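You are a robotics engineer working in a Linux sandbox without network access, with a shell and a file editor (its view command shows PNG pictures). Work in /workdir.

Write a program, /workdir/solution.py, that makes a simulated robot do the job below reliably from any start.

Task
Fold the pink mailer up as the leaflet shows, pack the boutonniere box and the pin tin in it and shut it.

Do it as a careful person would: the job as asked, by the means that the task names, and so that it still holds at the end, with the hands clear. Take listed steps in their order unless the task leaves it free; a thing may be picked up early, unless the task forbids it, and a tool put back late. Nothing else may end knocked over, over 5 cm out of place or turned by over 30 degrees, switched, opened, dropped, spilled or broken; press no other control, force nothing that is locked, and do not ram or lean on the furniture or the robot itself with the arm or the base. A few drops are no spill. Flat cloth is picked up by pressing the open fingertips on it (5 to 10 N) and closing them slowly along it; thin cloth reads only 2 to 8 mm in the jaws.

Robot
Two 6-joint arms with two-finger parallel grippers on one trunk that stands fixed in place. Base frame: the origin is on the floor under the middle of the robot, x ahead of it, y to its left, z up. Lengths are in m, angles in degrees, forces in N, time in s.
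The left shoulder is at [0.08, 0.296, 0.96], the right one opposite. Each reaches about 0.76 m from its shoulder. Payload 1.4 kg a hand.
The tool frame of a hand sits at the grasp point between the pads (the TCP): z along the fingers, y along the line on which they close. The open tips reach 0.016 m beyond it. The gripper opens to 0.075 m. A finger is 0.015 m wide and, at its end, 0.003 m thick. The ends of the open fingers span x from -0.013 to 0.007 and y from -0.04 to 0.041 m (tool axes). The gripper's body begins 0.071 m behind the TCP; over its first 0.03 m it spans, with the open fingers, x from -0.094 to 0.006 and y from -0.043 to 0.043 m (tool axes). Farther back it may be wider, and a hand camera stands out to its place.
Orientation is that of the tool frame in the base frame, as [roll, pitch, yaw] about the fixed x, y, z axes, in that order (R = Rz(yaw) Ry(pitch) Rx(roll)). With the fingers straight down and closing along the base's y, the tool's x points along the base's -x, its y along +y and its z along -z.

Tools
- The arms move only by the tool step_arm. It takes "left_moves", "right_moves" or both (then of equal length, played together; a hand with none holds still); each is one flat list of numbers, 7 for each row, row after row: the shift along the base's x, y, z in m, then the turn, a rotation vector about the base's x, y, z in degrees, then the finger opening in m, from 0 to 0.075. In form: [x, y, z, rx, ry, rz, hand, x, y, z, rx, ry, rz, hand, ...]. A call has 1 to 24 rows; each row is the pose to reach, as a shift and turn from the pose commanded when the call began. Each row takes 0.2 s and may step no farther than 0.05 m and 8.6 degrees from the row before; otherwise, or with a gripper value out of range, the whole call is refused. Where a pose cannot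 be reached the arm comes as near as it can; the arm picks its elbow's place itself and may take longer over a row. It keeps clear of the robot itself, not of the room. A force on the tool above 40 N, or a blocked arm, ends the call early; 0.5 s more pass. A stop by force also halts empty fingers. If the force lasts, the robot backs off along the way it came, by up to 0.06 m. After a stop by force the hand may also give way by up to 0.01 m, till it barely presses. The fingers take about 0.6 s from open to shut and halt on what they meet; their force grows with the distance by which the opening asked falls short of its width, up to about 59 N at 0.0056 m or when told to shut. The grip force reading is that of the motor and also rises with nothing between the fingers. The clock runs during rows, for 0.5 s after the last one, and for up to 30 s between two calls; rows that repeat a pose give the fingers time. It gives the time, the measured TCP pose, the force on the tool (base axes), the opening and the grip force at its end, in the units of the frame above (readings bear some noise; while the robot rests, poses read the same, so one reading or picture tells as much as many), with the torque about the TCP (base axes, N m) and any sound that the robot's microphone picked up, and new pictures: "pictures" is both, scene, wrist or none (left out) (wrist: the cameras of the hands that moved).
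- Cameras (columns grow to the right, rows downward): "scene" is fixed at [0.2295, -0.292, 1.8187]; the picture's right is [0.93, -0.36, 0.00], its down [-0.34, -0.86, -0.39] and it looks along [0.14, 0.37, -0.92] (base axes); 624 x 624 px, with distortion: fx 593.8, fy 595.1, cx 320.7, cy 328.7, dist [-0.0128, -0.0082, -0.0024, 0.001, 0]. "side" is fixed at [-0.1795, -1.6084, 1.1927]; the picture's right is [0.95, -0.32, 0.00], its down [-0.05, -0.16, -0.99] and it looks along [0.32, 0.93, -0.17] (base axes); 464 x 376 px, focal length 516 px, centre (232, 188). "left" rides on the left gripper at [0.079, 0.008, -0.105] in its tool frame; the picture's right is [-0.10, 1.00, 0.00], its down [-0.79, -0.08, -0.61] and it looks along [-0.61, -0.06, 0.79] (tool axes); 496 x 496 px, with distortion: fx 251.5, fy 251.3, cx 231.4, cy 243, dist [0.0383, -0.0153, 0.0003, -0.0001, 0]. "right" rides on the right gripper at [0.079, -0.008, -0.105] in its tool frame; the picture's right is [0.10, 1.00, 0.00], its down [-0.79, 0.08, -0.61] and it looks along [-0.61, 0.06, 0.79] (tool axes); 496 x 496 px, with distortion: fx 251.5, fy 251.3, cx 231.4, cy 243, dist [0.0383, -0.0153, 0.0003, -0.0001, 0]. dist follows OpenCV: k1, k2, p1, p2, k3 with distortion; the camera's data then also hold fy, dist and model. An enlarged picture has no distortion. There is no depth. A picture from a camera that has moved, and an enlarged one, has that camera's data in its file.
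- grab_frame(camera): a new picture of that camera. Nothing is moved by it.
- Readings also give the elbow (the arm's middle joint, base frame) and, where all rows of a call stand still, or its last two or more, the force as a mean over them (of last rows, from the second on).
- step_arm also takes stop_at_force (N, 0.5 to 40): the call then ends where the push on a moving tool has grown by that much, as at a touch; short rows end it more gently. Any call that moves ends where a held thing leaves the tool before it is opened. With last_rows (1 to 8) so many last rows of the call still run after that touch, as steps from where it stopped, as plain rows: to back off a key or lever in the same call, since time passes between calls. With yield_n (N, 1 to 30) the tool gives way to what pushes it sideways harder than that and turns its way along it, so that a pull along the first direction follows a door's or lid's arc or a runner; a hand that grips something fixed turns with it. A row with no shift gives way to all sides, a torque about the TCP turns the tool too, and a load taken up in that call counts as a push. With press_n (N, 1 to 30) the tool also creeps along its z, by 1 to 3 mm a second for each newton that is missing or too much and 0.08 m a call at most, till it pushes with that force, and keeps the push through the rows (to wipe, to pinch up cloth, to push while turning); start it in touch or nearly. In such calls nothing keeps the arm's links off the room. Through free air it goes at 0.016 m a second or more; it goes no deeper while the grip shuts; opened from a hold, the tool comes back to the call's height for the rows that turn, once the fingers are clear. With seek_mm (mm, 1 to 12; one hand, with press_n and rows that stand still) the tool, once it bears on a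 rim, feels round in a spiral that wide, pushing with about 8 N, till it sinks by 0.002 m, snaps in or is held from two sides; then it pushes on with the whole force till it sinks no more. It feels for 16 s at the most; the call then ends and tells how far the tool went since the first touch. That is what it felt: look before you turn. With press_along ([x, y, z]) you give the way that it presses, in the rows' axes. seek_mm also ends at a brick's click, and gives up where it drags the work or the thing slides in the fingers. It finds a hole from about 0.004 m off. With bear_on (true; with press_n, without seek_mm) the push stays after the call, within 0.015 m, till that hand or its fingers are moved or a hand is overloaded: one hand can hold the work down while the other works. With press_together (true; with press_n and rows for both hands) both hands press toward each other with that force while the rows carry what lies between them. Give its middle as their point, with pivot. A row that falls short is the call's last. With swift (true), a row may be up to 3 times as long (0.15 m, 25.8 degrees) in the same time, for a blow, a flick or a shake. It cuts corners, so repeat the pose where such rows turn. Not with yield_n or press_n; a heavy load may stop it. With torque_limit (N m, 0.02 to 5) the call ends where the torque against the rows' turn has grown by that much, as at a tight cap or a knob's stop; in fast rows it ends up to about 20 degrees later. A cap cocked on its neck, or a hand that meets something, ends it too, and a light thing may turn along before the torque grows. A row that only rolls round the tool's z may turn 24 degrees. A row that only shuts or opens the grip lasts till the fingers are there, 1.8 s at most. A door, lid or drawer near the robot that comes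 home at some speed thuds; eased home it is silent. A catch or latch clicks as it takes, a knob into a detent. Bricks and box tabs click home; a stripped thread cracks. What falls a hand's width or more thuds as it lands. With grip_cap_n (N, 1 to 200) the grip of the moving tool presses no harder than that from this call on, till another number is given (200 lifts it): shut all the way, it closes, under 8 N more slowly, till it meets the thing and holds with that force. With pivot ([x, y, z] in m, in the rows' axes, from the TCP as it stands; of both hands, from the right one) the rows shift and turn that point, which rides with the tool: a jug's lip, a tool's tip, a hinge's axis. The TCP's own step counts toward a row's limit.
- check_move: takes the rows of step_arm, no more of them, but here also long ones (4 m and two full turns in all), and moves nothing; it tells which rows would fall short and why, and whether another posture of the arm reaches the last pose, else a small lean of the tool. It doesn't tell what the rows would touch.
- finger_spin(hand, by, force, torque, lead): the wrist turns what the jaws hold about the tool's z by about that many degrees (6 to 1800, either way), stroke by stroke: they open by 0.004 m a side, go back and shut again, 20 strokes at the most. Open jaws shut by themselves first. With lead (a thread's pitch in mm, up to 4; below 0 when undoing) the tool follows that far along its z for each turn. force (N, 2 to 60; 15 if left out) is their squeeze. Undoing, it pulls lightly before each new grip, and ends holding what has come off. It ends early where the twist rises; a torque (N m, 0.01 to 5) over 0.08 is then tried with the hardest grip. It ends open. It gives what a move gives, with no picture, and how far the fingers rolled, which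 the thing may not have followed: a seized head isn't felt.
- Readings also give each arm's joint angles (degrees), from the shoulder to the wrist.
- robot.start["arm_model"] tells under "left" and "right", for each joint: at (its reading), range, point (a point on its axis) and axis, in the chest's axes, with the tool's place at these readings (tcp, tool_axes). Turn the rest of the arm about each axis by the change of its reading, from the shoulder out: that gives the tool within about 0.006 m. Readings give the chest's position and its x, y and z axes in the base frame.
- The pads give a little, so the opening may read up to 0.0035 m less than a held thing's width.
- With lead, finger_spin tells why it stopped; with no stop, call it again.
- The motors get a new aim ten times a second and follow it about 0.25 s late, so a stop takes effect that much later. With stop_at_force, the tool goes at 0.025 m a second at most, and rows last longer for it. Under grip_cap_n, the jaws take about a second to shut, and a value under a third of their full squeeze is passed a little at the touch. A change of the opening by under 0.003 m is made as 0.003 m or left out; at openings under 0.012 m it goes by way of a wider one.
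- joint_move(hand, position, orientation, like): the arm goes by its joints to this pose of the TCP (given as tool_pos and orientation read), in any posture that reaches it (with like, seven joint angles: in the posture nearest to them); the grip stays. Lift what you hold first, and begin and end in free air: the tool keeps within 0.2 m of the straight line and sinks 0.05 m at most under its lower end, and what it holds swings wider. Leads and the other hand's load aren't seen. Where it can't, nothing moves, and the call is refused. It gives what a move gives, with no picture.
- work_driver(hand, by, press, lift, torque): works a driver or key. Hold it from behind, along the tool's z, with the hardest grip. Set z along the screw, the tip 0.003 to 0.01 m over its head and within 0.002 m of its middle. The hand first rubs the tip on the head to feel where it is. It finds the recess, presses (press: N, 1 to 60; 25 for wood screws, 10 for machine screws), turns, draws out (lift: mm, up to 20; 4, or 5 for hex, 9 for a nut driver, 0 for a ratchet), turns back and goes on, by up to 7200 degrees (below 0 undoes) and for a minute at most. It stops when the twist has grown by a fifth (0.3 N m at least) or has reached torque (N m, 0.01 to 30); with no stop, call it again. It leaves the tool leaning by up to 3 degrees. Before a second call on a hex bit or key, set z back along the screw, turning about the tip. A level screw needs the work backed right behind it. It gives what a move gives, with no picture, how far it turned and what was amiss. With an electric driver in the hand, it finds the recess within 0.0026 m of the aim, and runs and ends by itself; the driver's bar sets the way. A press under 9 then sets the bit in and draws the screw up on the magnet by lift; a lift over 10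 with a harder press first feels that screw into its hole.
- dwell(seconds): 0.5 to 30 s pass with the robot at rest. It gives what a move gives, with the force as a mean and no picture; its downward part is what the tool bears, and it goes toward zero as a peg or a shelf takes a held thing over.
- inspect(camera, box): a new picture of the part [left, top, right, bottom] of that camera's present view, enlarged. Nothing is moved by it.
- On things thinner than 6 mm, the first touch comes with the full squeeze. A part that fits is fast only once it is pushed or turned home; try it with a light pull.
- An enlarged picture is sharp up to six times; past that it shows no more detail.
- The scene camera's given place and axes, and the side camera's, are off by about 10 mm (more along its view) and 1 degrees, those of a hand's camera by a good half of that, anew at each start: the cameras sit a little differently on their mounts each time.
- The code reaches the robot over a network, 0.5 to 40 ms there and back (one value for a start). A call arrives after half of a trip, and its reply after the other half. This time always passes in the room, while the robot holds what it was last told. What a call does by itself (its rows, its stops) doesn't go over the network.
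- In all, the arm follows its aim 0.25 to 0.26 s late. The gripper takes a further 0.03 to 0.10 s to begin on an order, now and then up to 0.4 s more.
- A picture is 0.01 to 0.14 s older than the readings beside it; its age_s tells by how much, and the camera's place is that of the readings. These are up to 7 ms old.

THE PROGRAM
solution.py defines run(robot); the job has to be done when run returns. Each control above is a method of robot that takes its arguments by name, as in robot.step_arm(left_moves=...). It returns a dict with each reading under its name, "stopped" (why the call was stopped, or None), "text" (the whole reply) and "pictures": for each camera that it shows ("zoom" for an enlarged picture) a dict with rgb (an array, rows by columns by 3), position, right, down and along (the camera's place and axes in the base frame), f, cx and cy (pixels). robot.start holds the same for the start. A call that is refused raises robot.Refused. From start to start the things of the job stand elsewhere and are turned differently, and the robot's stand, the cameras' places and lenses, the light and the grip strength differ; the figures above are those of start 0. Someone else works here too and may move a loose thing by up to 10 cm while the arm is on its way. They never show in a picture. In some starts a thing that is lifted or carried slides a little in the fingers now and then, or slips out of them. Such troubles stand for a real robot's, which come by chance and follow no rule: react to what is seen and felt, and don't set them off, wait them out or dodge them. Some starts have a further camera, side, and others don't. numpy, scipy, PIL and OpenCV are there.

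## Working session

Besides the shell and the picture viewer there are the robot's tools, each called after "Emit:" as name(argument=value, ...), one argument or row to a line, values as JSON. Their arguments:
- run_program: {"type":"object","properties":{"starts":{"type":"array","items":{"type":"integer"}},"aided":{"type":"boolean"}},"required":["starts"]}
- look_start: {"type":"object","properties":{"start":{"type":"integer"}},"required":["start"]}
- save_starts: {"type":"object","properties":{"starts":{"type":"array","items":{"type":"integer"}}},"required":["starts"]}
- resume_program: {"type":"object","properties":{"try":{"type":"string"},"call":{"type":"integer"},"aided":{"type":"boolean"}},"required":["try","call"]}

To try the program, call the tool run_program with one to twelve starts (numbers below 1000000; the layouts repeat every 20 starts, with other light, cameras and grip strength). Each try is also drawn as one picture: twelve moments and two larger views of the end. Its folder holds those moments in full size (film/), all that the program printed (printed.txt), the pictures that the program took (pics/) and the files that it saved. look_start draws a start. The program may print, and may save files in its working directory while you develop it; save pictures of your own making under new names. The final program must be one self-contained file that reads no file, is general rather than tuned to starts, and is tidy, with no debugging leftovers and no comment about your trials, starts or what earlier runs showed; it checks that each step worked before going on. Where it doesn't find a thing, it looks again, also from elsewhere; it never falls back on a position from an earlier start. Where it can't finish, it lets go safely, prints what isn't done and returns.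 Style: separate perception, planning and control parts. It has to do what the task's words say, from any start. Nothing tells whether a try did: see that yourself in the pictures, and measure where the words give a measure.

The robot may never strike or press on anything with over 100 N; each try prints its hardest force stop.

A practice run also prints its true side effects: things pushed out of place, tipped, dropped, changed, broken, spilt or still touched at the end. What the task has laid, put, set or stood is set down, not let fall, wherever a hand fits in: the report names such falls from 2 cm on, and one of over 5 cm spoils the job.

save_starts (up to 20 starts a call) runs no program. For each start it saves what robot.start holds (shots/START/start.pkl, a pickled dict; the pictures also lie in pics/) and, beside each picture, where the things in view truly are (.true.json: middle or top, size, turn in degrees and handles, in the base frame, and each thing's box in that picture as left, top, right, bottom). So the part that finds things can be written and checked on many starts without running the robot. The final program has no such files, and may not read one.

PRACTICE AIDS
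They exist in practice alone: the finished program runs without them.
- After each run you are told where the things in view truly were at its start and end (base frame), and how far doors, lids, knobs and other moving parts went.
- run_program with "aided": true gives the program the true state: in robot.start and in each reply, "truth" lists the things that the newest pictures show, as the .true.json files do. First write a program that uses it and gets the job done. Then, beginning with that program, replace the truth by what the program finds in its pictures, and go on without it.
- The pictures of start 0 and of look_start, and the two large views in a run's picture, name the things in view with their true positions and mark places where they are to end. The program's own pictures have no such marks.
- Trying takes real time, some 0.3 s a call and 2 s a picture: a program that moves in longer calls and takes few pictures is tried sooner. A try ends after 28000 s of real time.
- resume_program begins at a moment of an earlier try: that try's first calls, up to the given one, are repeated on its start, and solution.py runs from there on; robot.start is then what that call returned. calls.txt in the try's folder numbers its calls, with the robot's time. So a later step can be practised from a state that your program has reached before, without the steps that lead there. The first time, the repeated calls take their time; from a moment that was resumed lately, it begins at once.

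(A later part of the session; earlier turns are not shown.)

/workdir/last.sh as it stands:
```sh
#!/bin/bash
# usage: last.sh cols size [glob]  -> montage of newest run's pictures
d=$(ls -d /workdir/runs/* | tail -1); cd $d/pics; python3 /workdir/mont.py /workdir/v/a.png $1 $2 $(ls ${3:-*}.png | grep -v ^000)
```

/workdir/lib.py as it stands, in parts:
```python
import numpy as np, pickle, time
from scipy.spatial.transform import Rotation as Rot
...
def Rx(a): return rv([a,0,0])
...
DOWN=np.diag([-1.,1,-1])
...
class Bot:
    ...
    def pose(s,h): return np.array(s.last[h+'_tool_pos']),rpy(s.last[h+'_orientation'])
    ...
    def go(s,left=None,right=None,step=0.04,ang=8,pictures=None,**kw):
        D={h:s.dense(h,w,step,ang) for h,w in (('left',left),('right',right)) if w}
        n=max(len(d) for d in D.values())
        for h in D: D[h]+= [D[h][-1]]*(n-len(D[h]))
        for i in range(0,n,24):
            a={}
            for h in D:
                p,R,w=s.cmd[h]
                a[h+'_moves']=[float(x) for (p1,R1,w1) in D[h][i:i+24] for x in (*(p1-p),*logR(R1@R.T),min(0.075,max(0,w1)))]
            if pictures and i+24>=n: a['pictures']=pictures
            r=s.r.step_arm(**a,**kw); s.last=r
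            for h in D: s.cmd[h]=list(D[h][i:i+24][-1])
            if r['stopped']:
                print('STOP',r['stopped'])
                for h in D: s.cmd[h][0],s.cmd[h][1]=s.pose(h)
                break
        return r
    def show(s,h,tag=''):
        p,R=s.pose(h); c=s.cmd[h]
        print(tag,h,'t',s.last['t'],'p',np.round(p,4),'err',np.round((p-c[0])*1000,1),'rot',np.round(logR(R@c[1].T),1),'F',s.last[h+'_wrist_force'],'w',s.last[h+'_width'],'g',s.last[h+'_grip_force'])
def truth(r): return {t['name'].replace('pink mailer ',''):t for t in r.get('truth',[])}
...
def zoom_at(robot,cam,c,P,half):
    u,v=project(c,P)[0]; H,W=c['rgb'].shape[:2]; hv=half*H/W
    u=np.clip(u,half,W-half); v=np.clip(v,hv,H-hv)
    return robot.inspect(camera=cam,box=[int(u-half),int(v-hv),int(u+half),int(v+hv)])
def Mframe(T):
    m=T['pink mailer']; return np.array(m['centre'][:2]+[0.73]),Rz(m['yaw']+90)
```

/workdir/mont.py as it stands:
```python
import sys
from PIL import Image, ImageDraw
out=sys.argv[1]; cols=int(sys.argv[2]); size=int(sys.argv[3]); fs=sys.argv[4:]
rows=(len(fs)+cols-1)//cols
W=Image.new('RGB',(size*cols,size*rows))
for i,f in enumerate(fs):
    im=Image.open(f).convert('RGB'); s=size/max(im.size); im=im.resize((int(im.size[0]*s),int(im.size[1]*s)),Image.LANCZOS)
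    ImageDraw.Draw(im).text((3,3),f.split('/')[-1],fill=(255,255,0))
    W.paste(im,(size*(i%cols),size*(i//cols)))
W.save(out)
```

View /workdir/v/a.png

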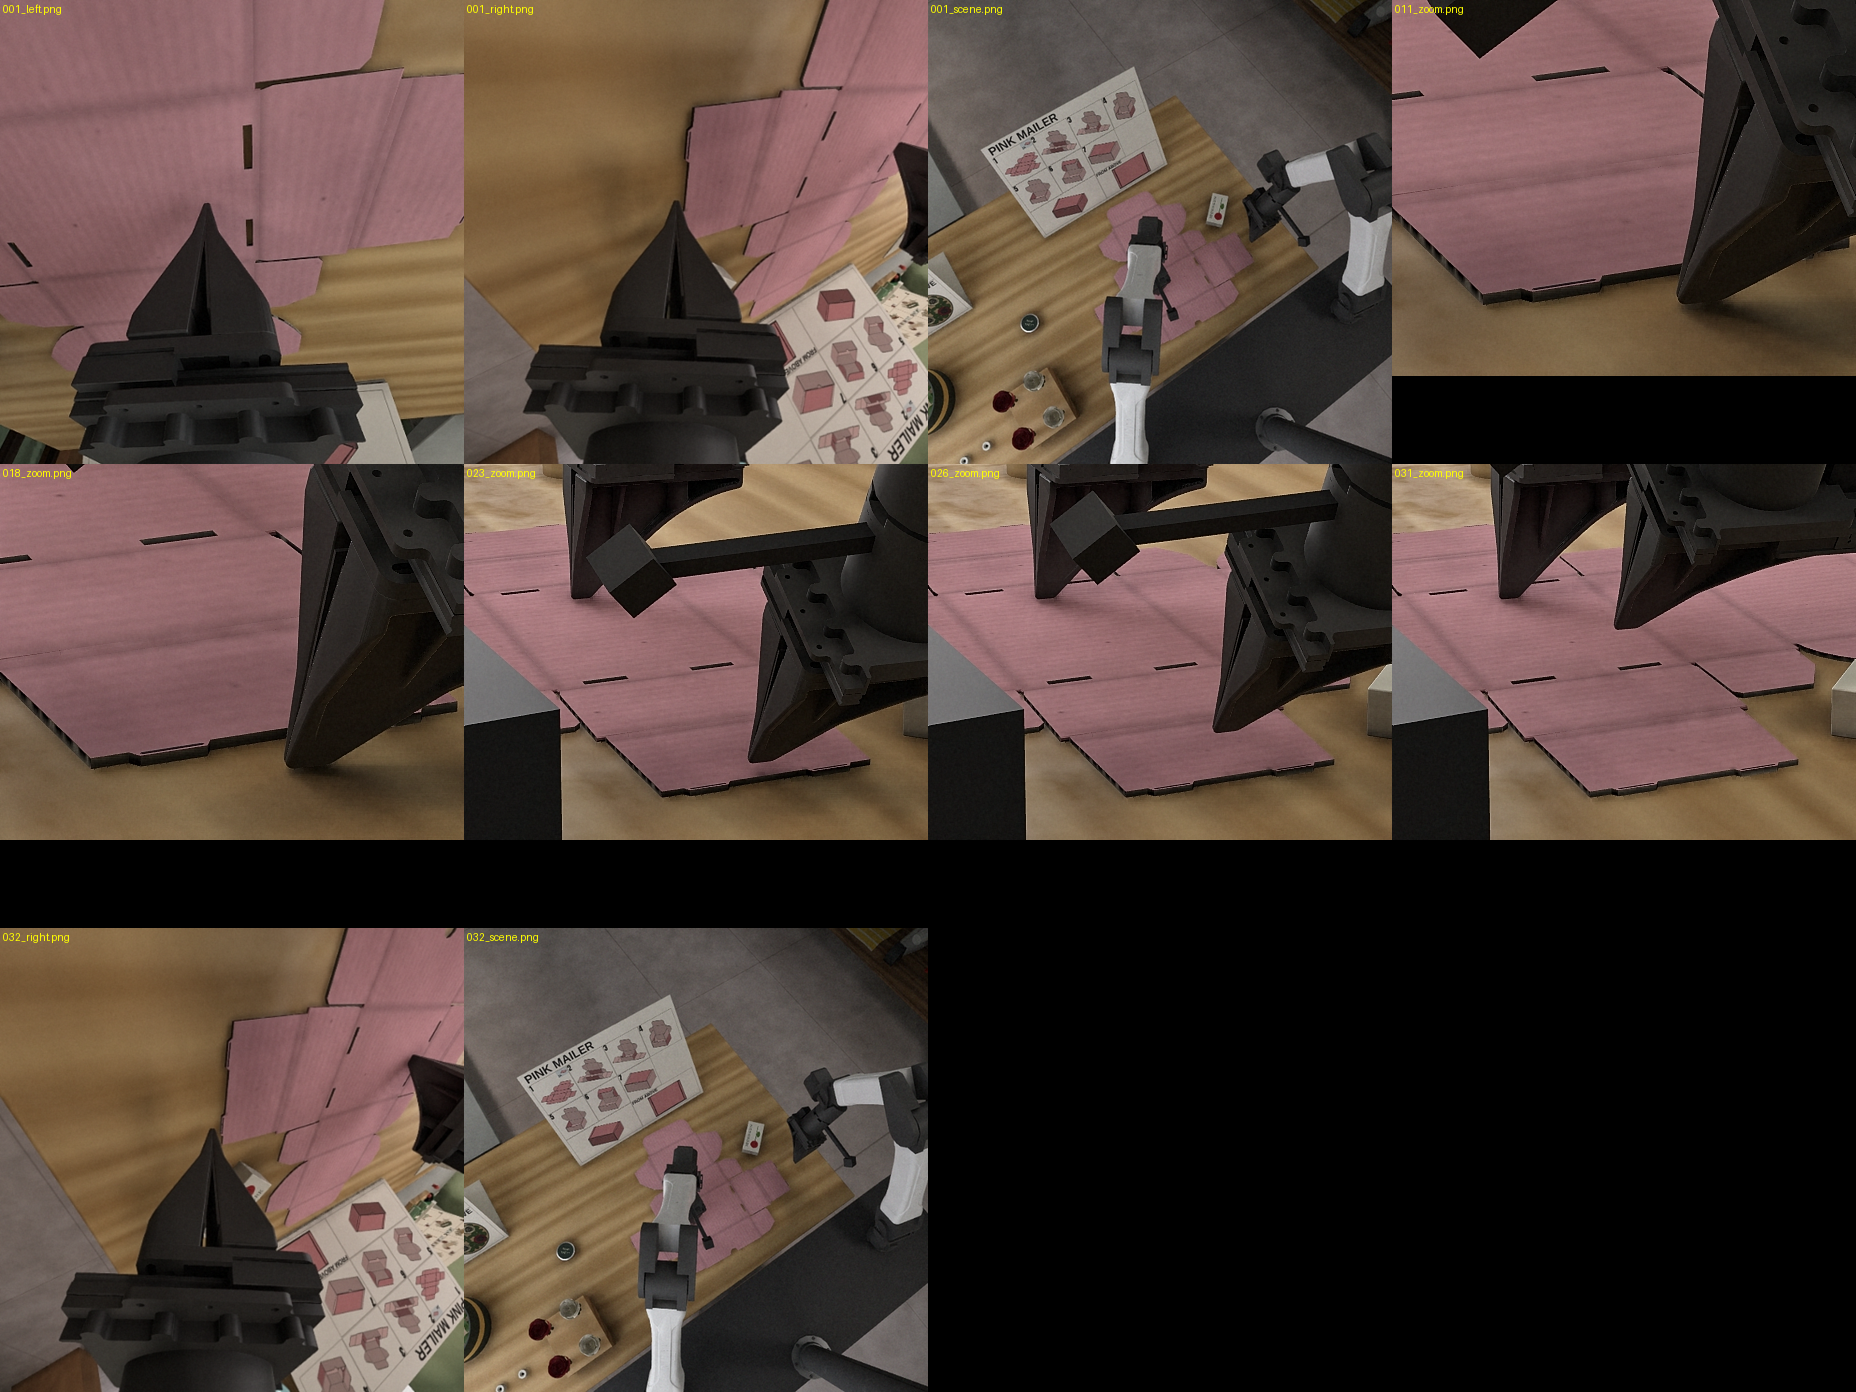

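```bash
cd /workdir; cat >> lib.py <<'EOF'
import os,re
def startno(): return int(re.search(r'start(\d+)',os.getcwd()).group(1))
SH={'outer wall':'O','inner wall':'I','wall top':'T','front ear':'FE','back ear':'BE','lid wing':'W','front wall':'F','back wall':'B','tuck flap':'K','left ':'l','right ':'r'}
def short(k):
    for a,b in SH.items(): k=k.replace(a,b)
    return k
def state(r):
    T=truth(r); m=T.get('pink mailer',{})
    return ' '.join(f"{short(k)}={v['now']:.0f}" for k,v in sorted(T.items()) if 'now' in v and abs(v['now'])>0.4)+f" | {m.get('centre')} {m.get('yaw')} {m.get('tilt')}"
def tcp(tip,R): return tip-R@[0,0,0.016]
EOF
cat > solution.py <<'EOF'
import sys,os; sys.path.insert(0,'/workdir')
from lib import *
def run(robot):
    b=Bot(robot); c,RM=Mframe(truth(robot.start))
    sd=robot.start['pictures']['side']
    tilt,w={3:(15,0),23:(45,0),43:(60,0.02)}[startno()]
    def W(x,y,z): return c+RM@np.array([x,y,z])/1000
    def st(tag):
        p,R=b.pose('right'); t=RM.T@(p+R@[0,-w/2,0.016]-c)*1000
        print(tag,np.round(t,1),b.last['right_wrist_force'],state(b.last).split('|')[0])
    RL=RM@DOWN; RR=RM@Rx(tilt)@DOWN
    def T(x,y,z): return (tcp(W(x,y,z),RR)+RR@[0,w/2,0],RR,w)
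    b.go(left=[(tcp(W(0,50,80),RL),RL,0.0),(tcp(W(0,50,-5),RL),RL,0.0)],right=[T(0,-232,120),T(0,-232,8)],pictures='wrist')
    for z in np.arange(6,-15,-1.5):
        b.go(right=[T(0,-232,z)])
        if b.last['right_wrist_force'][2]>4: break
    st(('touch',z))
    z+=2
    for y in (-232,-228,-224,-220,-216):
        b.go(right=[T(0,y,z)]); st(y)
    zoom_at(robot,'side',sd,W(0,-222,10),40)
    for y,dz in ((-216,1.5),(-216,3),(-216,5),(-216,8),(-213,14),(-210,22),(-200,35),(-170,40),(-140,45)):
        b.go(right=[T(0,y,z+dz)],step=0.01); st((y,dz))
        if dz in (8,45): zoom_at(robot,'side',sd,W(0,-170,40),70)
    b.go(right=[T(0,-260,45)],pictures='wrist'); st('back')
    b.last=robot.dwell(seconds=10); st('dwell'); print(state(b.last))
EOF
```

```text
(no output)
```

Emit:
run_program(
  starts=[3,23,43],
  aided=true,
)

```text
start 3: the program ran to its end; ended at 31 s after 27 calls; force stops 0; side effects: mailer is still touched; picture: runs/006_start3/film.png
truly, at the start (base frame, m): pink mailer middle [0.357, -0.023, 0.731], turned -95.0 degrees; boutonniere box middle [0.467, -0.245, 0.742], turned 132.0 degrees; pink mailer inside top [0.361, -0.023, 0.733], turned -95.0 degrees; pin tin middle [0.489, 0.353, 0.739], turned 49.0 degrees; pink mailer left wall top middle [0.371, 0.134, 0.731], turned to 0.0 degrees (shut 90.0, open 0.0); pink mailer left inner wall middle [0.374, 0.169, 0.731], turned to 0.0 degrees (shut 90.0, open 0.0); pink mailer left outer wall middle [0.368, 0.098, 0.731], turned to -0.0 degrees (shut 90.0, open 0.0); pink mailer left front ear middle [0.279, 0.095, 0.731], turned to -0.0 degrees (shut 90.0, open 0.0); pink mailer left back ear middle [0.454, 0.079, 0.731], turned to 0.0 degrees (shut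 90.0, open 0.0); short cream rose middle [0.336, 0.383, 0.808], turned -90.0 degrees; short cream rose middle [0.246, 0.383, 0.808], turned -90.0 degrees; pink mailer front wall middle [0.269, -0.015, 0.731], turned to 0.0 degrees (shut 90.0, open 0.0); pink mailer left lid wing middle [0.542, 0.062, 0.731], turned to 0.0 degrees (shut 90.0, open 0.0); pink mailer back wall middle [0.446, -0.031, 0.731], turned to -0.0 degrees (shut 90.0, open 0.0); short red rose middle [0.336, 0.459, 0.808], turned -90.0 degrees; pink mailer lid middle [0.533, -0.038, 0.731], turned to -0.0 degrees (shut 90.0, open 0.0)
truly, at the end (base frame, m): pink mailer middle [0.357, -0.023, 0.731], turned -95.0 degrees; boutonniere box middle [0.467, -0.245, 0.742], turned 132.0 degrees; pink mailer inside top [0.361, -0.023, 0.733], turned -95.0 degrees; pin tin middle [0.489, 0.353, 0.739], turned 49.0 degrees; pink mailer left outer wall middle [0.368, 0.098, 0.731], turned to 0.0 degrees (shut 90.0, open 0.0); pink mailer right inner wall middle [0.34, -0.214, 0.732], turned to 0.3 degrees (shut 90.0, open 0.0); pink mailer left back ear middle [0.454, 0.079, 0.732], turned to 0.0 degrees (shut 90.0, open 0.0); pink mailer left wall top middle [0.371, 0.134, 0.732], turned to -0.0 degrees (shut 90.0, open 0.0); pink mailer back wall middle [0.446, -0.031, 0.731], turned to 0.0 degrees (shut 90.0, open 0.0); pink mailer left front ear middle [0.279, 0.095, 0.732], turned to 0.0 degrees (shut 90.0, open 0.0); pink mailer front wall middle [0.269, -0.015, 0.732], turned to 0.0 degrees (shut 90.0, open 0.0); pink mailer right wall top middle [0.343, -0.179, 0.732], turned to 0.2 degrees (shut 90.0, open 0.0); pink mailer left inner wall middle [0.374, 0.169, 0.732], turned to -0.0 degrees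 (shut 90.0, open 0.0); pink mailer right outer wall middle [0.346, -0.143, 0.731], turned to -0.0 degrees (shut 90.0, open 0.0); pink mailer left lid wing middle [0.542, 0.062, 0.731], turned to 0.0 degrees (shut 90.0, open 0.0); pink mailer lid middle [0.533, -0.038, 0.732], turned to -0.0 degrees (shut 90.0, open 0.0)
truly, parts that move: pink mailer left wall top turns from 90 (shut) to 0 (open) degrees: 0 at the start, 0 to 0 on the way, -0 at the end; pink mailer left inner wall turns from 90 (shut) to 0 (open) degrees: 0 at the start, 0 to 0 on the way, -0 at the end; pink mailer left outer wall turns from 90 (shut) to 0 (open) degrees: -0 at the start, -0 to -0 on the way, 0 at the end; pink mailer left front ear turns from 90 (shut) to 0 (open) degrees: -0 at the start, -0 to -0 on the way, 0 at the end; pink mailer left back ear turns from 90 (shut) to 0 (open) degrees: 0 at the start, 0 to 0 on the way, 0 at the end; pink mailer front wall turns from 90 (shut) to 0 (open) degrees: 0 at the start, 0 to 0 on the way, 0 at the end; pink mailer left lid wing turns from 90 (shut) to 0 (open) degrees: 0 at the start, 0 to 0 on the way, 0 at the end; pink mailer back wall turns from 90 (shut) to 0 (open) degrees: -0 at the start, -0 to -0 on the way, 0 at the end
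('touch', np.float64(-3.0)) [  -1.4 -232.4   -1.2] [-0.8, -1.8, 6.6]  
-232 [  -1.2 -232.3   -0.8] [0.8, -0.5, 3.4]  
-228 [  -1.2 -231.4   -0.9] [0.4, -3.7, 6.0]  
-224 [  -1.3 -228.3   -0.9] [-0.8, -3.6, 4.2]  
-220 [  -1.5 -227.9   -1.2] [-0.1, -5.2, 7.3]  
-216 [  -1.3 -226.6   -1.2] [-1.8, -5.9, 6.9]  
(-216, 1.5) [  -1.2 -226.6   -0.9] [2.5, -5.0, 4.8]  
(-216, 3) [  -1.6 -222.7    0. ] [1.2, -1.6, 0.0]  
(-216, 5) [  -1.6 -222.4    0.5] [2.0, -3.2, -1.6]  
(-216, 8) [  -1.4 -222.8    2.9] [-0.4, -1.6, -1.4] rO=1 
(-213, 14) [  -1.6 -221.6    8.9] [-0.1, -3.6, -1.4] rI=2 rO=2 rT=2 
(-210, 22) [  -1.2 -220.7   16.1] [-0.2, -4.5, -1.0] rI=4 rO=3 rT=4 
(-200, 35) [-2.000e-01 -2.026e+02  3.160e+01] [0.9, 0.9, -1.3]  
(-170, 40) [   0.4 -170.8   38.8] [-0.7, -0.1, -0.1]  
(-140, 45) [   1.2 -139.8   44.5] [-2.2, -1.0, 0.4]  
back [  -0.6 -260.1   44.3] [0.0, 0.5, -1.6]  
dwell [-1.000e-01 -2.603e+02  4.450e+01] [0.7, 0.3, -0.7]  
 | [0.357, -0.023, 0.731] -95.0 0

start 23: the program ran to its end; ended at 32 s after 28 calls; force stops 0; side effects: mailer is still touched; picture: runs/006_start23/film.png
truly, at the start (base frame, m): pink mailer middle [0.357, -0.023, 0.731], turned -95.0 degrees; boutonniere box middle [0.467, -0.245, 0.742], turned 132.0 degrees; pink mailer inside top [0.361, -0.023, 0.733], turned -95.0 degrees; pin tin middle [0.489, 0.353, 0.739], turned 49.0 degrees; pink mailer left front ear middle [0.279, 0.095, 0.731], turned to -0.0 degrees (shut 90.0, open 0.0); pink mailer left outer wall middle [0.368, 0.098, 0.731], turned to -0.0 degrees (shut 90.0, open 0.0); pink mailer left wall top middle [0.371, 0.134, 0.731], turned to 0.0 degrees (shut 90.0, open 0.0); pink mailer left inner wall middle [0.374, 0.169, 0.731],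 turned to 0.0 degrees (shut 90.0, open 0.0); pink mailer front wall middle [0.269, -0.015, 0.731], turned to 0.0 degrees (shut 90.0, open 0.0); pink mailer left back ear middle [0.454, 0.079, 0.731], turned to 0.0 degrees (shut 90.0, open 0.0); short cream rose middle [0.336, 0.383, 0.808], turned -90.0 degrees; pink mailer back wall middle [0.446, -0.031, 0.731], turned to -0.0 degrees (shut 90.0, open 0.0); short cream rose middle [0.246, 0.383, 0.808], turned -90.0 degrees; pink mailer left lid wing middle [0.542, 0.062, 0.731], turned to 0.0 degrees (shut 90.0, open 0.0); pink mailer right front ear middle [0.26, -0.124, 0.731], turned to -0.0 degrees (shut 90.0, open 0.0); pink mailer right outer wall middle [0.346, -0.143, 0.731], turned to -0.0 degrees (shut 90.0, open 0.0)
truly, at the end (base frame, m): pink mailer middle [0.357, -0.023, 0.731], turned -95.0 degrees; boutonniere box middle [0.467, -0.245, 0.742], turned 132.0 degrees; pink mailer inside top [0.361, -0.023, 0.733], turned -95.0 degrees; pin tin middle [0.489, 0.353, 0.739], turned 49.0 degrees; pink mailer left outer wall middle [0.368, 0.098, 0.731], turned to 0.0 degrees (shut 90.0, open 0.0); pink mailer right inner wall middle [0.34, -0.214, 0.732], turned to -0.0 degrees (shut 90.0, open 0.0); pink mailer left wall top middle [0.371, 0.134, 0.732], turned to -0.0 degrees (shut 90.0, open 0.0); pink mailer left back ear middle [0.454, 0.079, 0.732], turned to 0.0 degrees (shut 90.0, open 0.0); pink mailer back wall middle [0.446, -0.031, 0.731], turned to 0.0 degrees (shut 90.0, open 0.0); pink mailer left front ear middle [0.279, 0.095, 0.732], turned to 0.0 degrees (shut 90.0, open 0.0); pink mailer front wall middle [0.269, -0.015, 0.732], turned to 0.0 degrees (shut 90.0, open 0.0); pink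 mailer right wall top middle [0.343, -0.179, 0.732], turned to -0.0 degrees (shut 90.0, open 0.0); pink mailer left inner wall middle [0.374, 0.169, 0.732], turned to -0.0 degrees (shut 90.0, open 0.0); pink mailer right outer wall middle [0.346, -0.143, 0.732], turned to 0.0 degrees (shut 90.0, open 0.0); pink mailer left lid wing middle [0.542, 0.062, 0.731], turned to 0.0 degrees (shut 90.0, open 0.0); pink mailer lid middle [0.533, -0.038, 0.732], turned to -0.0 degrees (shut 90.0, open 0.0)
truly, parts that move: pink mailer left front ear turns from 90 (shut) to 0 (open) degrees: -0 at the start, -0 to -0 on the way, 0 at the end; pink mailer left outer wall turns from 90 (shut) to 0 (open) degrees: -0 at the start, -0 to -0 on the way, 0 at the end; pink mailer left wall top turns from 90 (shut) to 0 (open) degrees: 0 at the start, 0 to 0 on the way, -0 at the end; pink mailer left inner wall turns from 90 (shut) to 0 (open) degrees: 0 at the start, 0 to 0 on the way, -0 at the end; pink mailer front wall turns from 90 (shut) to 0 (open) degrees: 0 at the start, 0 to 0 on the way, 0 at the end; pink mailer left back ear turns from 90 (shut) to 0 (open) degrees: 0 at the start, 0 to 0 on the way, 0 at the end; pink mailer back wall turns from 90 (shut) to 0 (open) degrees: -0 at the start, -0 to -0 on the way, 0 at the end; pink mailer left lid wing turns from 90 (shut) to 0 (open) degrees: 0 at the start, 0 to 0 on the way, 0 at the end
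('touch', np.float64(-4.5)) [  -0.6 -231.4   -0.8] [-1.4, -2.4, 5.2]  
-232 [  -0.7 -231.3   -0.7] [0.9, -3.0, 3.2]  
-228 [  -0.3 -229.8   -0.8] [0.8, -6.1, 4.1]  
-224 [-1.00e-01 -2.27e+02 -1.10e+00] [1.8, -8.7, 7.7]  
-220 [-2.000e-01 -2.234e+02 -9.000e-01] [1.0, -10.0, 7.1]  
-216 [ 2.000e-01 -2.211e+02 -1.300e+00] [-0.2, -13.7, 10.2]  
(-216, 1.5) [ 2.000e-01 -2.211e+02 -1.000e+00] [-0.2, -12.1, 7.7]  
(-216, 3) [ 2.000e-01 -2.211e+02 -8.000e-01] [1.2, -11.8, 6.4]  
(-216, 5) [-2.000e-01 -2.215e+02 -3.000e-01] [0.4, -7.6, 2.3]  
(-216, 8) [  -0.5 -221.5    0.7] [1.6, -4.6, -1.4]  
(-213, 14) [-2.000e-01 -2.146e+02  8.500e+00] [1.3, -1.3, -2.3]  
(-210, 22) [   0.5 -211.6   16.7] [-0.4, -0.3, -1.7]  
(-200, 35) [   0.3 -200.6   30.2] [0.8, -0.9, -0.5]  
(-170, 40) [  -0.8 -171.3   35.4] [1.3, -0.7, -0.5]  
(-140, 45) [  -1.  -140.1   41.4] [1.3, -0.5, -1.5]  
back [   0.4 -258.2   46.2] [-2.0, 0.4, 1.2]  
dwell [   0.9 -259.    46. ] [-1.1, 1.2, 0.5]  
 | [0.357, -0.023, 0.731] -95.0 0

start 43: the program ran to its end; ended at 33 s after 28 calls; force stops 1, the hardest at 40 N; side effects: mailer is still touched; picture: runs/006_start43/film.png
truly, at the start (base frame, m): pink mailer middle [0.357, -0.023, 0.731], turned -95.0 degrees; boutonniere box middle [0.467, -0.245, 0.742], turned 132.0 degrees; pink mailer inside top [0.361, -0.023, 0.733], turned -95.0 degrees; pin tin middle [0.489, 0.353, 0.739], turned 49.0 degrees; pink mailer right outer wall middle [0.346, -0.143, 0.731], turned to -0.0 degrees (shut 90.0, open 0.0); pink mailer right front ear middle [0.26, -0.124, 0.731], turned to -0.0 degrees (shut 90.0, open 0.0); pink mailer right wall top middle [0.343, -0.179, 0.731], turned to 0.0 degrees (shut 90.0, open 0.0); pink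 mailer front wall middle [0.269, -0.015, 0.731], turned to 0.0 degrees (shut 90.0, open 0.0); pink mailer right inner wall middle [0.34, -0.214, 0.731], turned to 0.0 degrees (shut 90.0, open 0.0); pink mailer right back ear middle [0.435, -0.14, 0.731], turned to 0.0 degrees (shut 90.0, open 0.0); pink mailer back wall middle [0.446, -0.031, 0.731], turned to -0.0 degrees (shut 90.0, open 0.0); pink mailer left front ear middle [0.279, 0.095, 0.731], turned to -0.0 degrees (shut 90.0, open 0.0); pink mailer left wall top middle [0.371, 0.134, 0.731], turned to 0.0 degrees (shut 90.0, open 0.0); pink mailer left outer wall middle [0.368, 0.098, 0.731], turned to -0.0 degrees (shut 90.0, open 0.0); pink mailer left inner wall middle [0.374, 0.169, 0.731], turned to 0.0 degrees (shut 90.0, open 0.0); short cream rose middle [0.336, 0.383, 0.808], turned -90.0 degrees
truly, at the end (base frame, m): pink mailer middle [0.359, -0.016, 0.731], turned -96.0 degrees; boutonniere box middle [0.467, -0.245, 0.742], turned 132.0 degrees; pink mailer inside top [0.363, -0.016, 0.733], turned -96.0 degrees; pin tin middle [0.489, 0.353, 0.739], turned 49.0 degrees; pink mailer left outer wall middle [0.371, 0.104, 0.731], turned to 0.0 degrees (shut 90.0, open 0.0); pink mailer back wall middle [0.448, -0.025, 0.731], turned to 0.0 degrees (shut 90.0, open 0.0); pink mailer front wall middle [0.271, -0.007, 0.732], turned to 0.0 degrees (shut 90.0, open 0.0); pink mailer right inner wall middle [0.34, -0.207, 0.732], turned to -0.0 degrees (shut 90.0, open 0.0); pink mailer left back ear middle [0.457, 0.085, 0.732], turned to 0.0 degrees (shut 90.0, open 0.0); pink mailer left wall top middle [0.374, 0.14, 0.731], turned to -0.0 degrees (shut 90.0, open 0.0); pink mailer left front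 ear middle [0.282, 0.102, 0.732], turned to 0.0 degrees (shut 90.0, open 0.0); pink mailer right wall top middle [0.343, -0.172, 0.731], turned to 0.0 degrees (shut 90.0, open 0.0); pink mailer left inner wall middle [0.378, 0.175, 0.731], turned to -0.0 degrees (shut 90.0, open 0.0); pink mailer right outer wall middle [0.347, -0.136, 0.731], turned to -0.0 degrees (shut 90.0, open 0.0); pink mailer right back ear middle [0.435, -0.134, 0.732], turned to 0.0 degrees (shut 90.0, open 0.0); pink mailer left lid wing middle [0.545, 0.067, 0.732], turned to 0.0 degrees (shut 90.0, open 0.0)
truly, parts that move: pink mailer right outer wall turns from 90 (shut) to 0 (open) degrees: -0 at the start, -0 to -0 on the way, -0 at the end; pink mailer right front ear turns from 90 (shut) to 0 (open) degrees: -0 at the start, -0 to -0 on the way, -0 at the end; pink mailer right wall top turns from 90 (shut) to 0 (open) degrees: 0 at the start, 0 to 0 on the way, 0 at the end; pink mailer front wall turns from 90 (shut) to 0 (open) degrees: 0 at the start, 0 to 0 on the way, 0 at the end; pink mailer right inner wall turns from 90 (shut) to 0 (open) degrees: 0 at the start, 0 to 0 on the way, -0 at the end; pink mailer right back ear turns from 90 (shut) to 0 (open) degrees: 0 at the start, 0 to 0 on the way, 0 at the end; pink mailer back wall turns from 90 (shut) to 0 (open) degrees: -0 at the start, -0 to -0 on the way, 0 at the end; pink mailer left front ear turns from 90 (shut) to 0 (open) degrees: -0 at the start, -0 to -0 on the way, 0 at the end
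STOP stopped in row 11 (left hand): the force on the tool passed its limit at 40 N (the readings are from after the stop); the commanded pose is now the measured one
('touch', np.float64(-4.5)) [  -1.1 -230.7    0.3] [-1.5, -2.6, 5.3]  
-232 [  -1.5 -230.3    0.8] [-0.5, -1.8, 1.0]  
-228 [  -1.6 -227.3    1. ] [1.1, -3.1, -0.4]  
-224 [  -1.8 -223.2    0.8] [1.3, -3.3, 1.6]  
-220 [  -2.2 -218.5    0.8] [1.0, -2.3, 1.7]  
-216 [  -2.3 -214.4    1.2] [0.4, -2.1, 0.2]  
(-216, 1.5) [  -2.7 -214.1    1.5] [0.4, -2.0, -0.3]  
(-216, 3) [  -2.2 -213.8    2.6] [0.1, -0.6, -1.6]  
(-216, 5) [  -1.  -214.2    4. ] [1.2, -0.2, -3.2]  
(-216, 8) [-1.000e-01 -2.142e+02  6.700e+00] [0.8, -2.0, -0.8]  
(-213, 14) [  -1.1 -211.4   12.4] [0.9, -1.5, -1.5]  
(-210, 22) [  -0.6 -209.    19.4] [0.2, -1.1, -1.9]  
(-200, 35) [  -1.5 -199.6   31.9] [1.6, -0.3, -0.5]  
(-170, 40) [  -2.  -169.8   37. ] [1.5, -0.8, -1.1]  
(-140, 45) [  -1.6 -140.1   42.1] [1.8, -0.4, -1.8]  
back [   0.8 -259.2   47.3] [-1.5, 1.7, 0.7]  
dwell [   1.1 -259.4   47.3] [-1.0, 0.0, 0.3]  
 | [0.359, -0.016, 0.731] -96.0 0
```

```bash
cd /workdir; cat > solution.py <<'EOF'
import sys,os; sys.path.insert(0,'/workdir')
from lib import *
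np.set_printoptions(suppress=True)
def run(robot):
    b=Bot(robot); c,RM=Mframe(truth(robot.start))
    sd=robot.start['pictures']['side']
    def W(x,y,z): return c+RM@np.array([x,y,z])/1000
    RL=RM@DOWN
    b.go(left=[(tcp(W(0,50,80),RL),RL,0.0),(tcp(W(0,50,20),RL),RL,0.0)]); b.go(left=[(tcp(W(0,50,-6),RL),RL,0.0)],step=0.004); b.show('left')
    for name,X,Ye,Yh,tilt,w,push in (('FE',-82,-137,-85,12,0.0,8),('BE',82,-137,-85,60,0.03,10),('W',187,-132.8,-77.3,5,0.04,8)):
        RR=RM@Rx(tilt)@DOWN
        off=np.array([0,-w/2 if w else 0.002,0.016])
        def st(tag):
            p,R=b.pose('right'); t=RM.T@(p+R@off-c)*1000
            print(name,tag,np.round(t[1:],1),b.last['right_wrist_force'][1:],state(b.last).split('|')[0])
        def T(y,z): return (W(X,y,z)-RR@off,RR,w)
        b.go(right=[T(Ye-6,120),T(Ye-6,10)],pictures='wrist')
        for z in np.arange(6,-15,-1.5):
            b.go(right=[T(Ye-6,z)])
            if b.last['right_wrist_force'][2]>3: break
        z+=2
        b.go(right=[T(Ye-6,z),T(Ye+push,z)],step=0.003); st(('pushed',z))
        if name=='BE':
            b.go(right=[T(Ye+20,z)],step=0.003); st(('pushed',z)); zoom_at(robot,'side',sd,W(X,-120,20),50)
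        r=Yh-Ye-push
        for a in (5,10,20,30,45,60,75,90,105):
            b.go(right=[T(Yh-r*np.cos(np.radians(a)),z+r*np.sin(np.radians(a))+min(a,20)*0.1)],step=0.003); st(a)
            if a in (30,75): zoom_at(robot,'side',sd,W(X,-110,20),50)
        b.go(right=[T(Ye-10,60)],pictures='wrist'); st('back')
        b.last=robot.dwell(seconds=10); st('dwell')
        b.go(right=[T(Ye-10,120)])
EOF
```

```text
(no output)
```

Emit:
run_program(
  starts=[3],
  aided=true,
)

```text
start 3: the program ran to its end; ended at 113 s after 86 calls; force stops 0; side effects: mailer is still touched; picture: runs/007_start3/film.png
truly, at the start (base frame, m): pink mailer middle [0.357, -0.023, 0.731], turned -95.0 degrees; boutonniere box middle [0.467, -0.245, 0.742], turned 132.0 degrees; pink mailer inside top [0.361, -0.023, 0.733], turned -95.0 degrees; pin tin middle [0.489, 0.353, 0.739], turned 49.0 degrees; pink mailer left wall top middle [0.371, 0.134, 0.731], turned to 0.0 degrees (shut 90.0, open 0.0); pink mailer left inner wall middle [0.374, 0.169, 0.731], turned to 0.0 degrees (shut 90.0, open 0.0); pink mailer left outer wall middle [0.368, 0.098, 0.731], turned to -0.0 degrees (shut 90.0, open 0.0); pink mailer left front ear middle [0.279, 0.095, 0.731], turned to -0.0 degrees (shut 90.0, open 0.0); pink mailer left back ear middle [0.454, 0.079, 0.731], turned to 0.0 degrees (shut 90.0, open 0.0); short cream rose middle [0.336, 0.383, 0.808], turned -90.0 degrees; short cream rose middle [0.246, 0.383, 0.808], turned -90.0 degrees; pink mailer front wall middle [0.269, -0.015, 0.731], turned to 0.0 degrees (shut 90.0, open 0.0); pink mailer left lid wing middle [0.542, 0.062, 0.731], turned to 0.0 degrees (shut 90.0, open 0.0); pink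 mailer back wall middle [0.446, -0.031, 0.731], turned to -0.0 degrees (shut 90.0, open 0.0); short red rose middle [0.336, 0.459, 0.808], turned -90.0 degrees; pink mailer lid middle [0.533, -0.038, 0.731], turned to -0.0 degrees (shut 90.0, open 0.0)
truly, at the end (base frame, m): pink mailer middle [0.357, -0.023, 0.731], turned -95.0 degrees; boutonniere box middle [0.468, -0.22, 0.742], turned 131.0 degrees; pink mailer inside top [0.361, -0.023, 0.733], turned -95.0 degrees; pin tin middle [0.489, 0.353, 0.739], turned 49.0 degrees; pink mailer left outer wall middle [0.368, 0.098, 0.732], turned to 0.0 degrees (shut 90.0, open 0.0); pink mailer left wall top middle [0.371, 0.134, 0.732], turned to -0.0 degrees (shut 90.0, open 0.0); pink mailer left back ear middle [0.454, 0.079, 0.732], turned to 0.0 degrees (shut 90.0, open 0.0); pink mailer left front ear middle [0.279, 0.095, 0.732], turned to 0.0 degrees (shut 90.0, open 0.0); pink mailer back wall middle [0.446, -0.031, 0.731], turned to 0.0 degrees (shut 90.0, open 0.0); pink mailer front wall middle [0.268, -0.015, 0.731], turned to 0.0 degrees (shut 90.0, open 0.0); pink mailer left inner wall middle [0.374, 0.169, 0.732], turned to -0.0 degrees (shut 90.0, open 0.0); pink mailer right outer wall middle [0.346, -0.143, 0.731], turned to -0.0 degrees (shut 90.0, open 0.0); pink mailer left lid wing middle [0.542, 0.062, 0.731], turned to 0.0 degrees (shut 90.0, open 0.0); pink mailer lid middle [0.533, -0.038, 0.732], turned to -0.0 degrees (shut 90.0, open 0.0); pink mailer right back ear middle [0.434, -0.14, 0.732], turned to -0.0 degrees (shut 90.0, open 0.0); pink mailer right front ear middle [0.26, -0.125, 0.732], turned to -0.0 degrees (shut 90.0, open 0.0)
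truly, parts that move: pink mailer left wall top turns from 90 (shut) to 0 (open) degrees: 0 at the start, 0 to 0 on the way, -0 at the end; pink mailer left inner wall turns from 90 (shut) to 0 (open) degrees: 0 at the start, 0 to 0 on the way, -0 at the end; pink mailer left outer wall turns from 90 (shut) to 0 (open) degrees: -0 at the start, -0 to -0 on the way, 0 at the end; pink mailer left front ear turns from 90 (shut) to 0 (open) degrees: -0 at the start, -0 to -0 on the way, 0 at the end; pink mailer left back ear turns from 90 (shut) to 0 (open) degrees: 0 at the start, 0 to 0 on the way, 0 at the end; pink mailer front wall turns from 90 (shut) to 0 (open) degrees: 0 at the start, 0 to 0 on the way, 0 at the end; pink mailer left lid wing turns from 90 (shut) to 0 (open) degrees: 0 at the start, 0 to 0 on the way, 0 at the end; pink mailer back wall turns from 90 (shut) to 0 (open) degrees: -0 at the start, -0 to -0 on the way, 0 at the end
 left t 3.9 p [0.361  0.0296 0.7483] err [-0.4  2.8  8.3] rot [-0.4  0.4  0. ] F [2.1, -0.8, 14.9] w 0.0 g 41.5
FE ('pushed', np.float64(-11.5)) [-132.     2.7] [-3.5, 2.5]  
FE 5 [-130.3    5.2] [0.4, -1.3]  
FE 10 [-129.2   10.5] [0.1, -0.4]  
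FE 20 [-126.9   18. ] [-0.3, -0.8]  
FE 30 [-123.    24.7] [-0.1, -2.8]  
FE 45 [-115.8   34.8] [-0.9, -1.0]  
FE 60 [-107.5   42.5] [0.2, -1.1]  
FE 75 [-95.   47.5] [-0.7, -0.1]  
FE 90 [-83.2  49.5] [-0.4, 0.4]  
FE 105 [-72.4  47.6] [-0.1, 0.6]  
FE back [-145.9   75.4] [1.5, -1.7]  
FE dwell [-146.4   75.5] [-0.1, -0.4]  
BE ('pushed', np.float64(0.5)) [-126.   17.] [-1.6, 1.0]  
BE ('pushed', np.float64(0.5)) [-116.1   17.3] [-1.4, 0.3]  
BE 5 [-123.7   20.2] [0.6, -1.2]  
BE 10 [-124.3   24.3] [-1.4, -2.4]  
BE 20 [-122.9   31.2] [-0.1, -0.2]  
BE 30 [-120.2   38.4] [0.1, -2.1]  
BE 45 [-113.8   46.5] [0.0, 0.0]  
BE 60 [-104.9   52.9] [-1.0, -1.0]  
BE 75 [-94.8  57.9] [-0.7, -1.2]  
BE 90 [-83.4  58.6] [-0.4, -1.0]  
BE 105 [-72.2  58.6] [-1.1, 0.1]  
BE back [-145.3   73.9] [0.3, -2.0]  
BE dwell [-145.5   74.2] [0.0, -0.6]  
W ('pushed', np.float64(-11.5)) [-125.2  112.6] [-0.7, 0.4]  
W 5 [-125.4  117.2] [-0.5, 0.8]  
W 10 [-124.9  122.1] [-0.2, 0.7]  
W 20 [-123.1  127.5] [-0.5, -0.5]  
W 30 [-123.1  127.5] [-0.4, 0.0]  
W 45 [-118.9  133.9] [-0.6, -0.5]  
W 60 [-112.3  139.7] [-1.3, -0.3]  
W 75 [-103.6  140.1] [-0.5, -0.1]  
W 90 [-94.4 142.5] [0.0, 0.0]  
W 105 [-85.6 141.9] [0.2, 0.7]  
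W back [-165.5  162.3] [-0.2, -0.7]  
W dwell [-165.8  162.9] [0.3, 0.4]
```

```bash
cd /workdir; ./last.sh 4 400 '*zoom'
```

```text
(no output)
```

View /workdir/v/a.png

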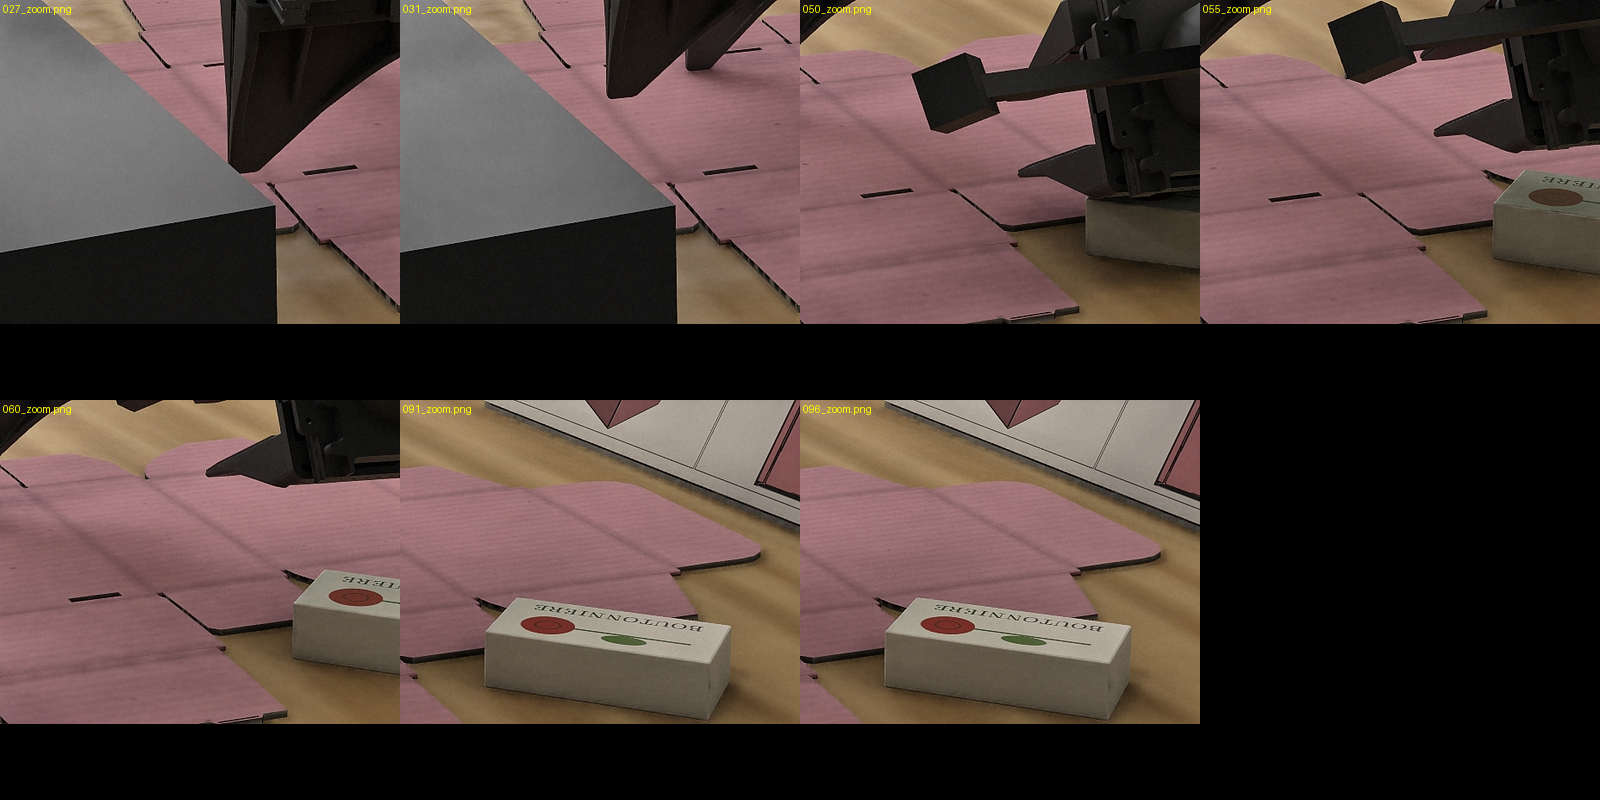

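```bash
cd /workdir; python3 - <<'EOF'
s=open('lib.py').read()
s=s.replace("""            if r['stopped']:
                print('STOP',r['stopped'])
""","""            odd=[l for l in r['text'].split('\\n') if not re.match(r'(t:|left_|right_|chest|left joints allow|right joints allow)',l)]
            if odd: print('NOTE',' / '.join(odd)[:300])
            if r['stopped'] or any('row ' in l for l in odd):
""")
s=s.replace("import numpy as np, pickle, time","import numpy as np, pickle, time, re\nnp.set_printoptions(suppress=True,linewidth=160)")
open('lib.py','w').write(s)
EOF
cat > solution.py <<'EOF'
import sys,os; sys.path.insert(0,'/workdir')
from lib import *
def run(robot):
    b=Bot(robot); c,RM=Mframe(truth(robot.start))
    sd=robot.start['pictures']['side']
    def W(x,y,z): return c+RM@np.array([x,y,z])/1000
    RL=RM@DOWN
    b.go(left=[(tcp(W(0,75,80),RL),RL,0.0),(tcp(W(0,75,20),RL),RL,0.0)]); b.go(left=[(tcp(W(0,75,-6),RL),RL,0.0)],step=0.004); b.show('left')
    for name,X,Ye,Yh,tilt,w,push in (('FE',-82,-137,-85,12,0.0,8),('W',187,-132.8,-77.3,5,0.04,8),('I',0,-222,-160,60,0.03,10),):
        RR=RM@Rx(tilt)@DOWN
        off=np.array([0,-w/2 if w else 0.002,0.016])
        def st(tag):
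            p,R=b.pose('right'); t=RM.T@(p+R@off-c)*1000
            print(name,tag,np.round(t[1:],1),b.last['right_wrist_force'][1:],state(b.last).split('|')[0])
        def T(y,z): return (W(X,y,z)-RR@off,RR,w)
        b.go(right=[T(Ye-6,120),T(Ye-6,12)],pictures='wrist')
        for z in np.arange(8,-15,-1.5):
            b.go(right=[T(Ye-6,z)])
            if b.last['right_wrist_force'][2]>3: break
        z+=2
        b.go(right=[T(Ye-6,z),T(Ye+push,z)],step=0.003); st(('pushed',float(z)))
        if name=='I':
            b.go(right=[T(Ye+20,z)],step=0.003); st(('pushed',float(z))); zoom_at(robot,'side',sd,W(X,-220,10),30)
        r=Yh-Ye-push
        for a in (5,10,20,30,45,60,75,90,105):
            b.go(right=[T(Yh-r*np.cos(np.radians(a)),z+r*np.sin(np.radians(a))+min(a,20)*0.1)],step=0.003); st(a)
            if a in (30,75): zoom_at(robot,'side',sd,W(X,Ye+20,20),40)
        b.go(right=[T(Ye-10,60)],pictures='wrist'); st('back')
        b.last=robot.dwell(seconds=10); st('dwell')
        b.go(right=[T(Ye-10,120)])
EOF
```

```text
(no output)
```

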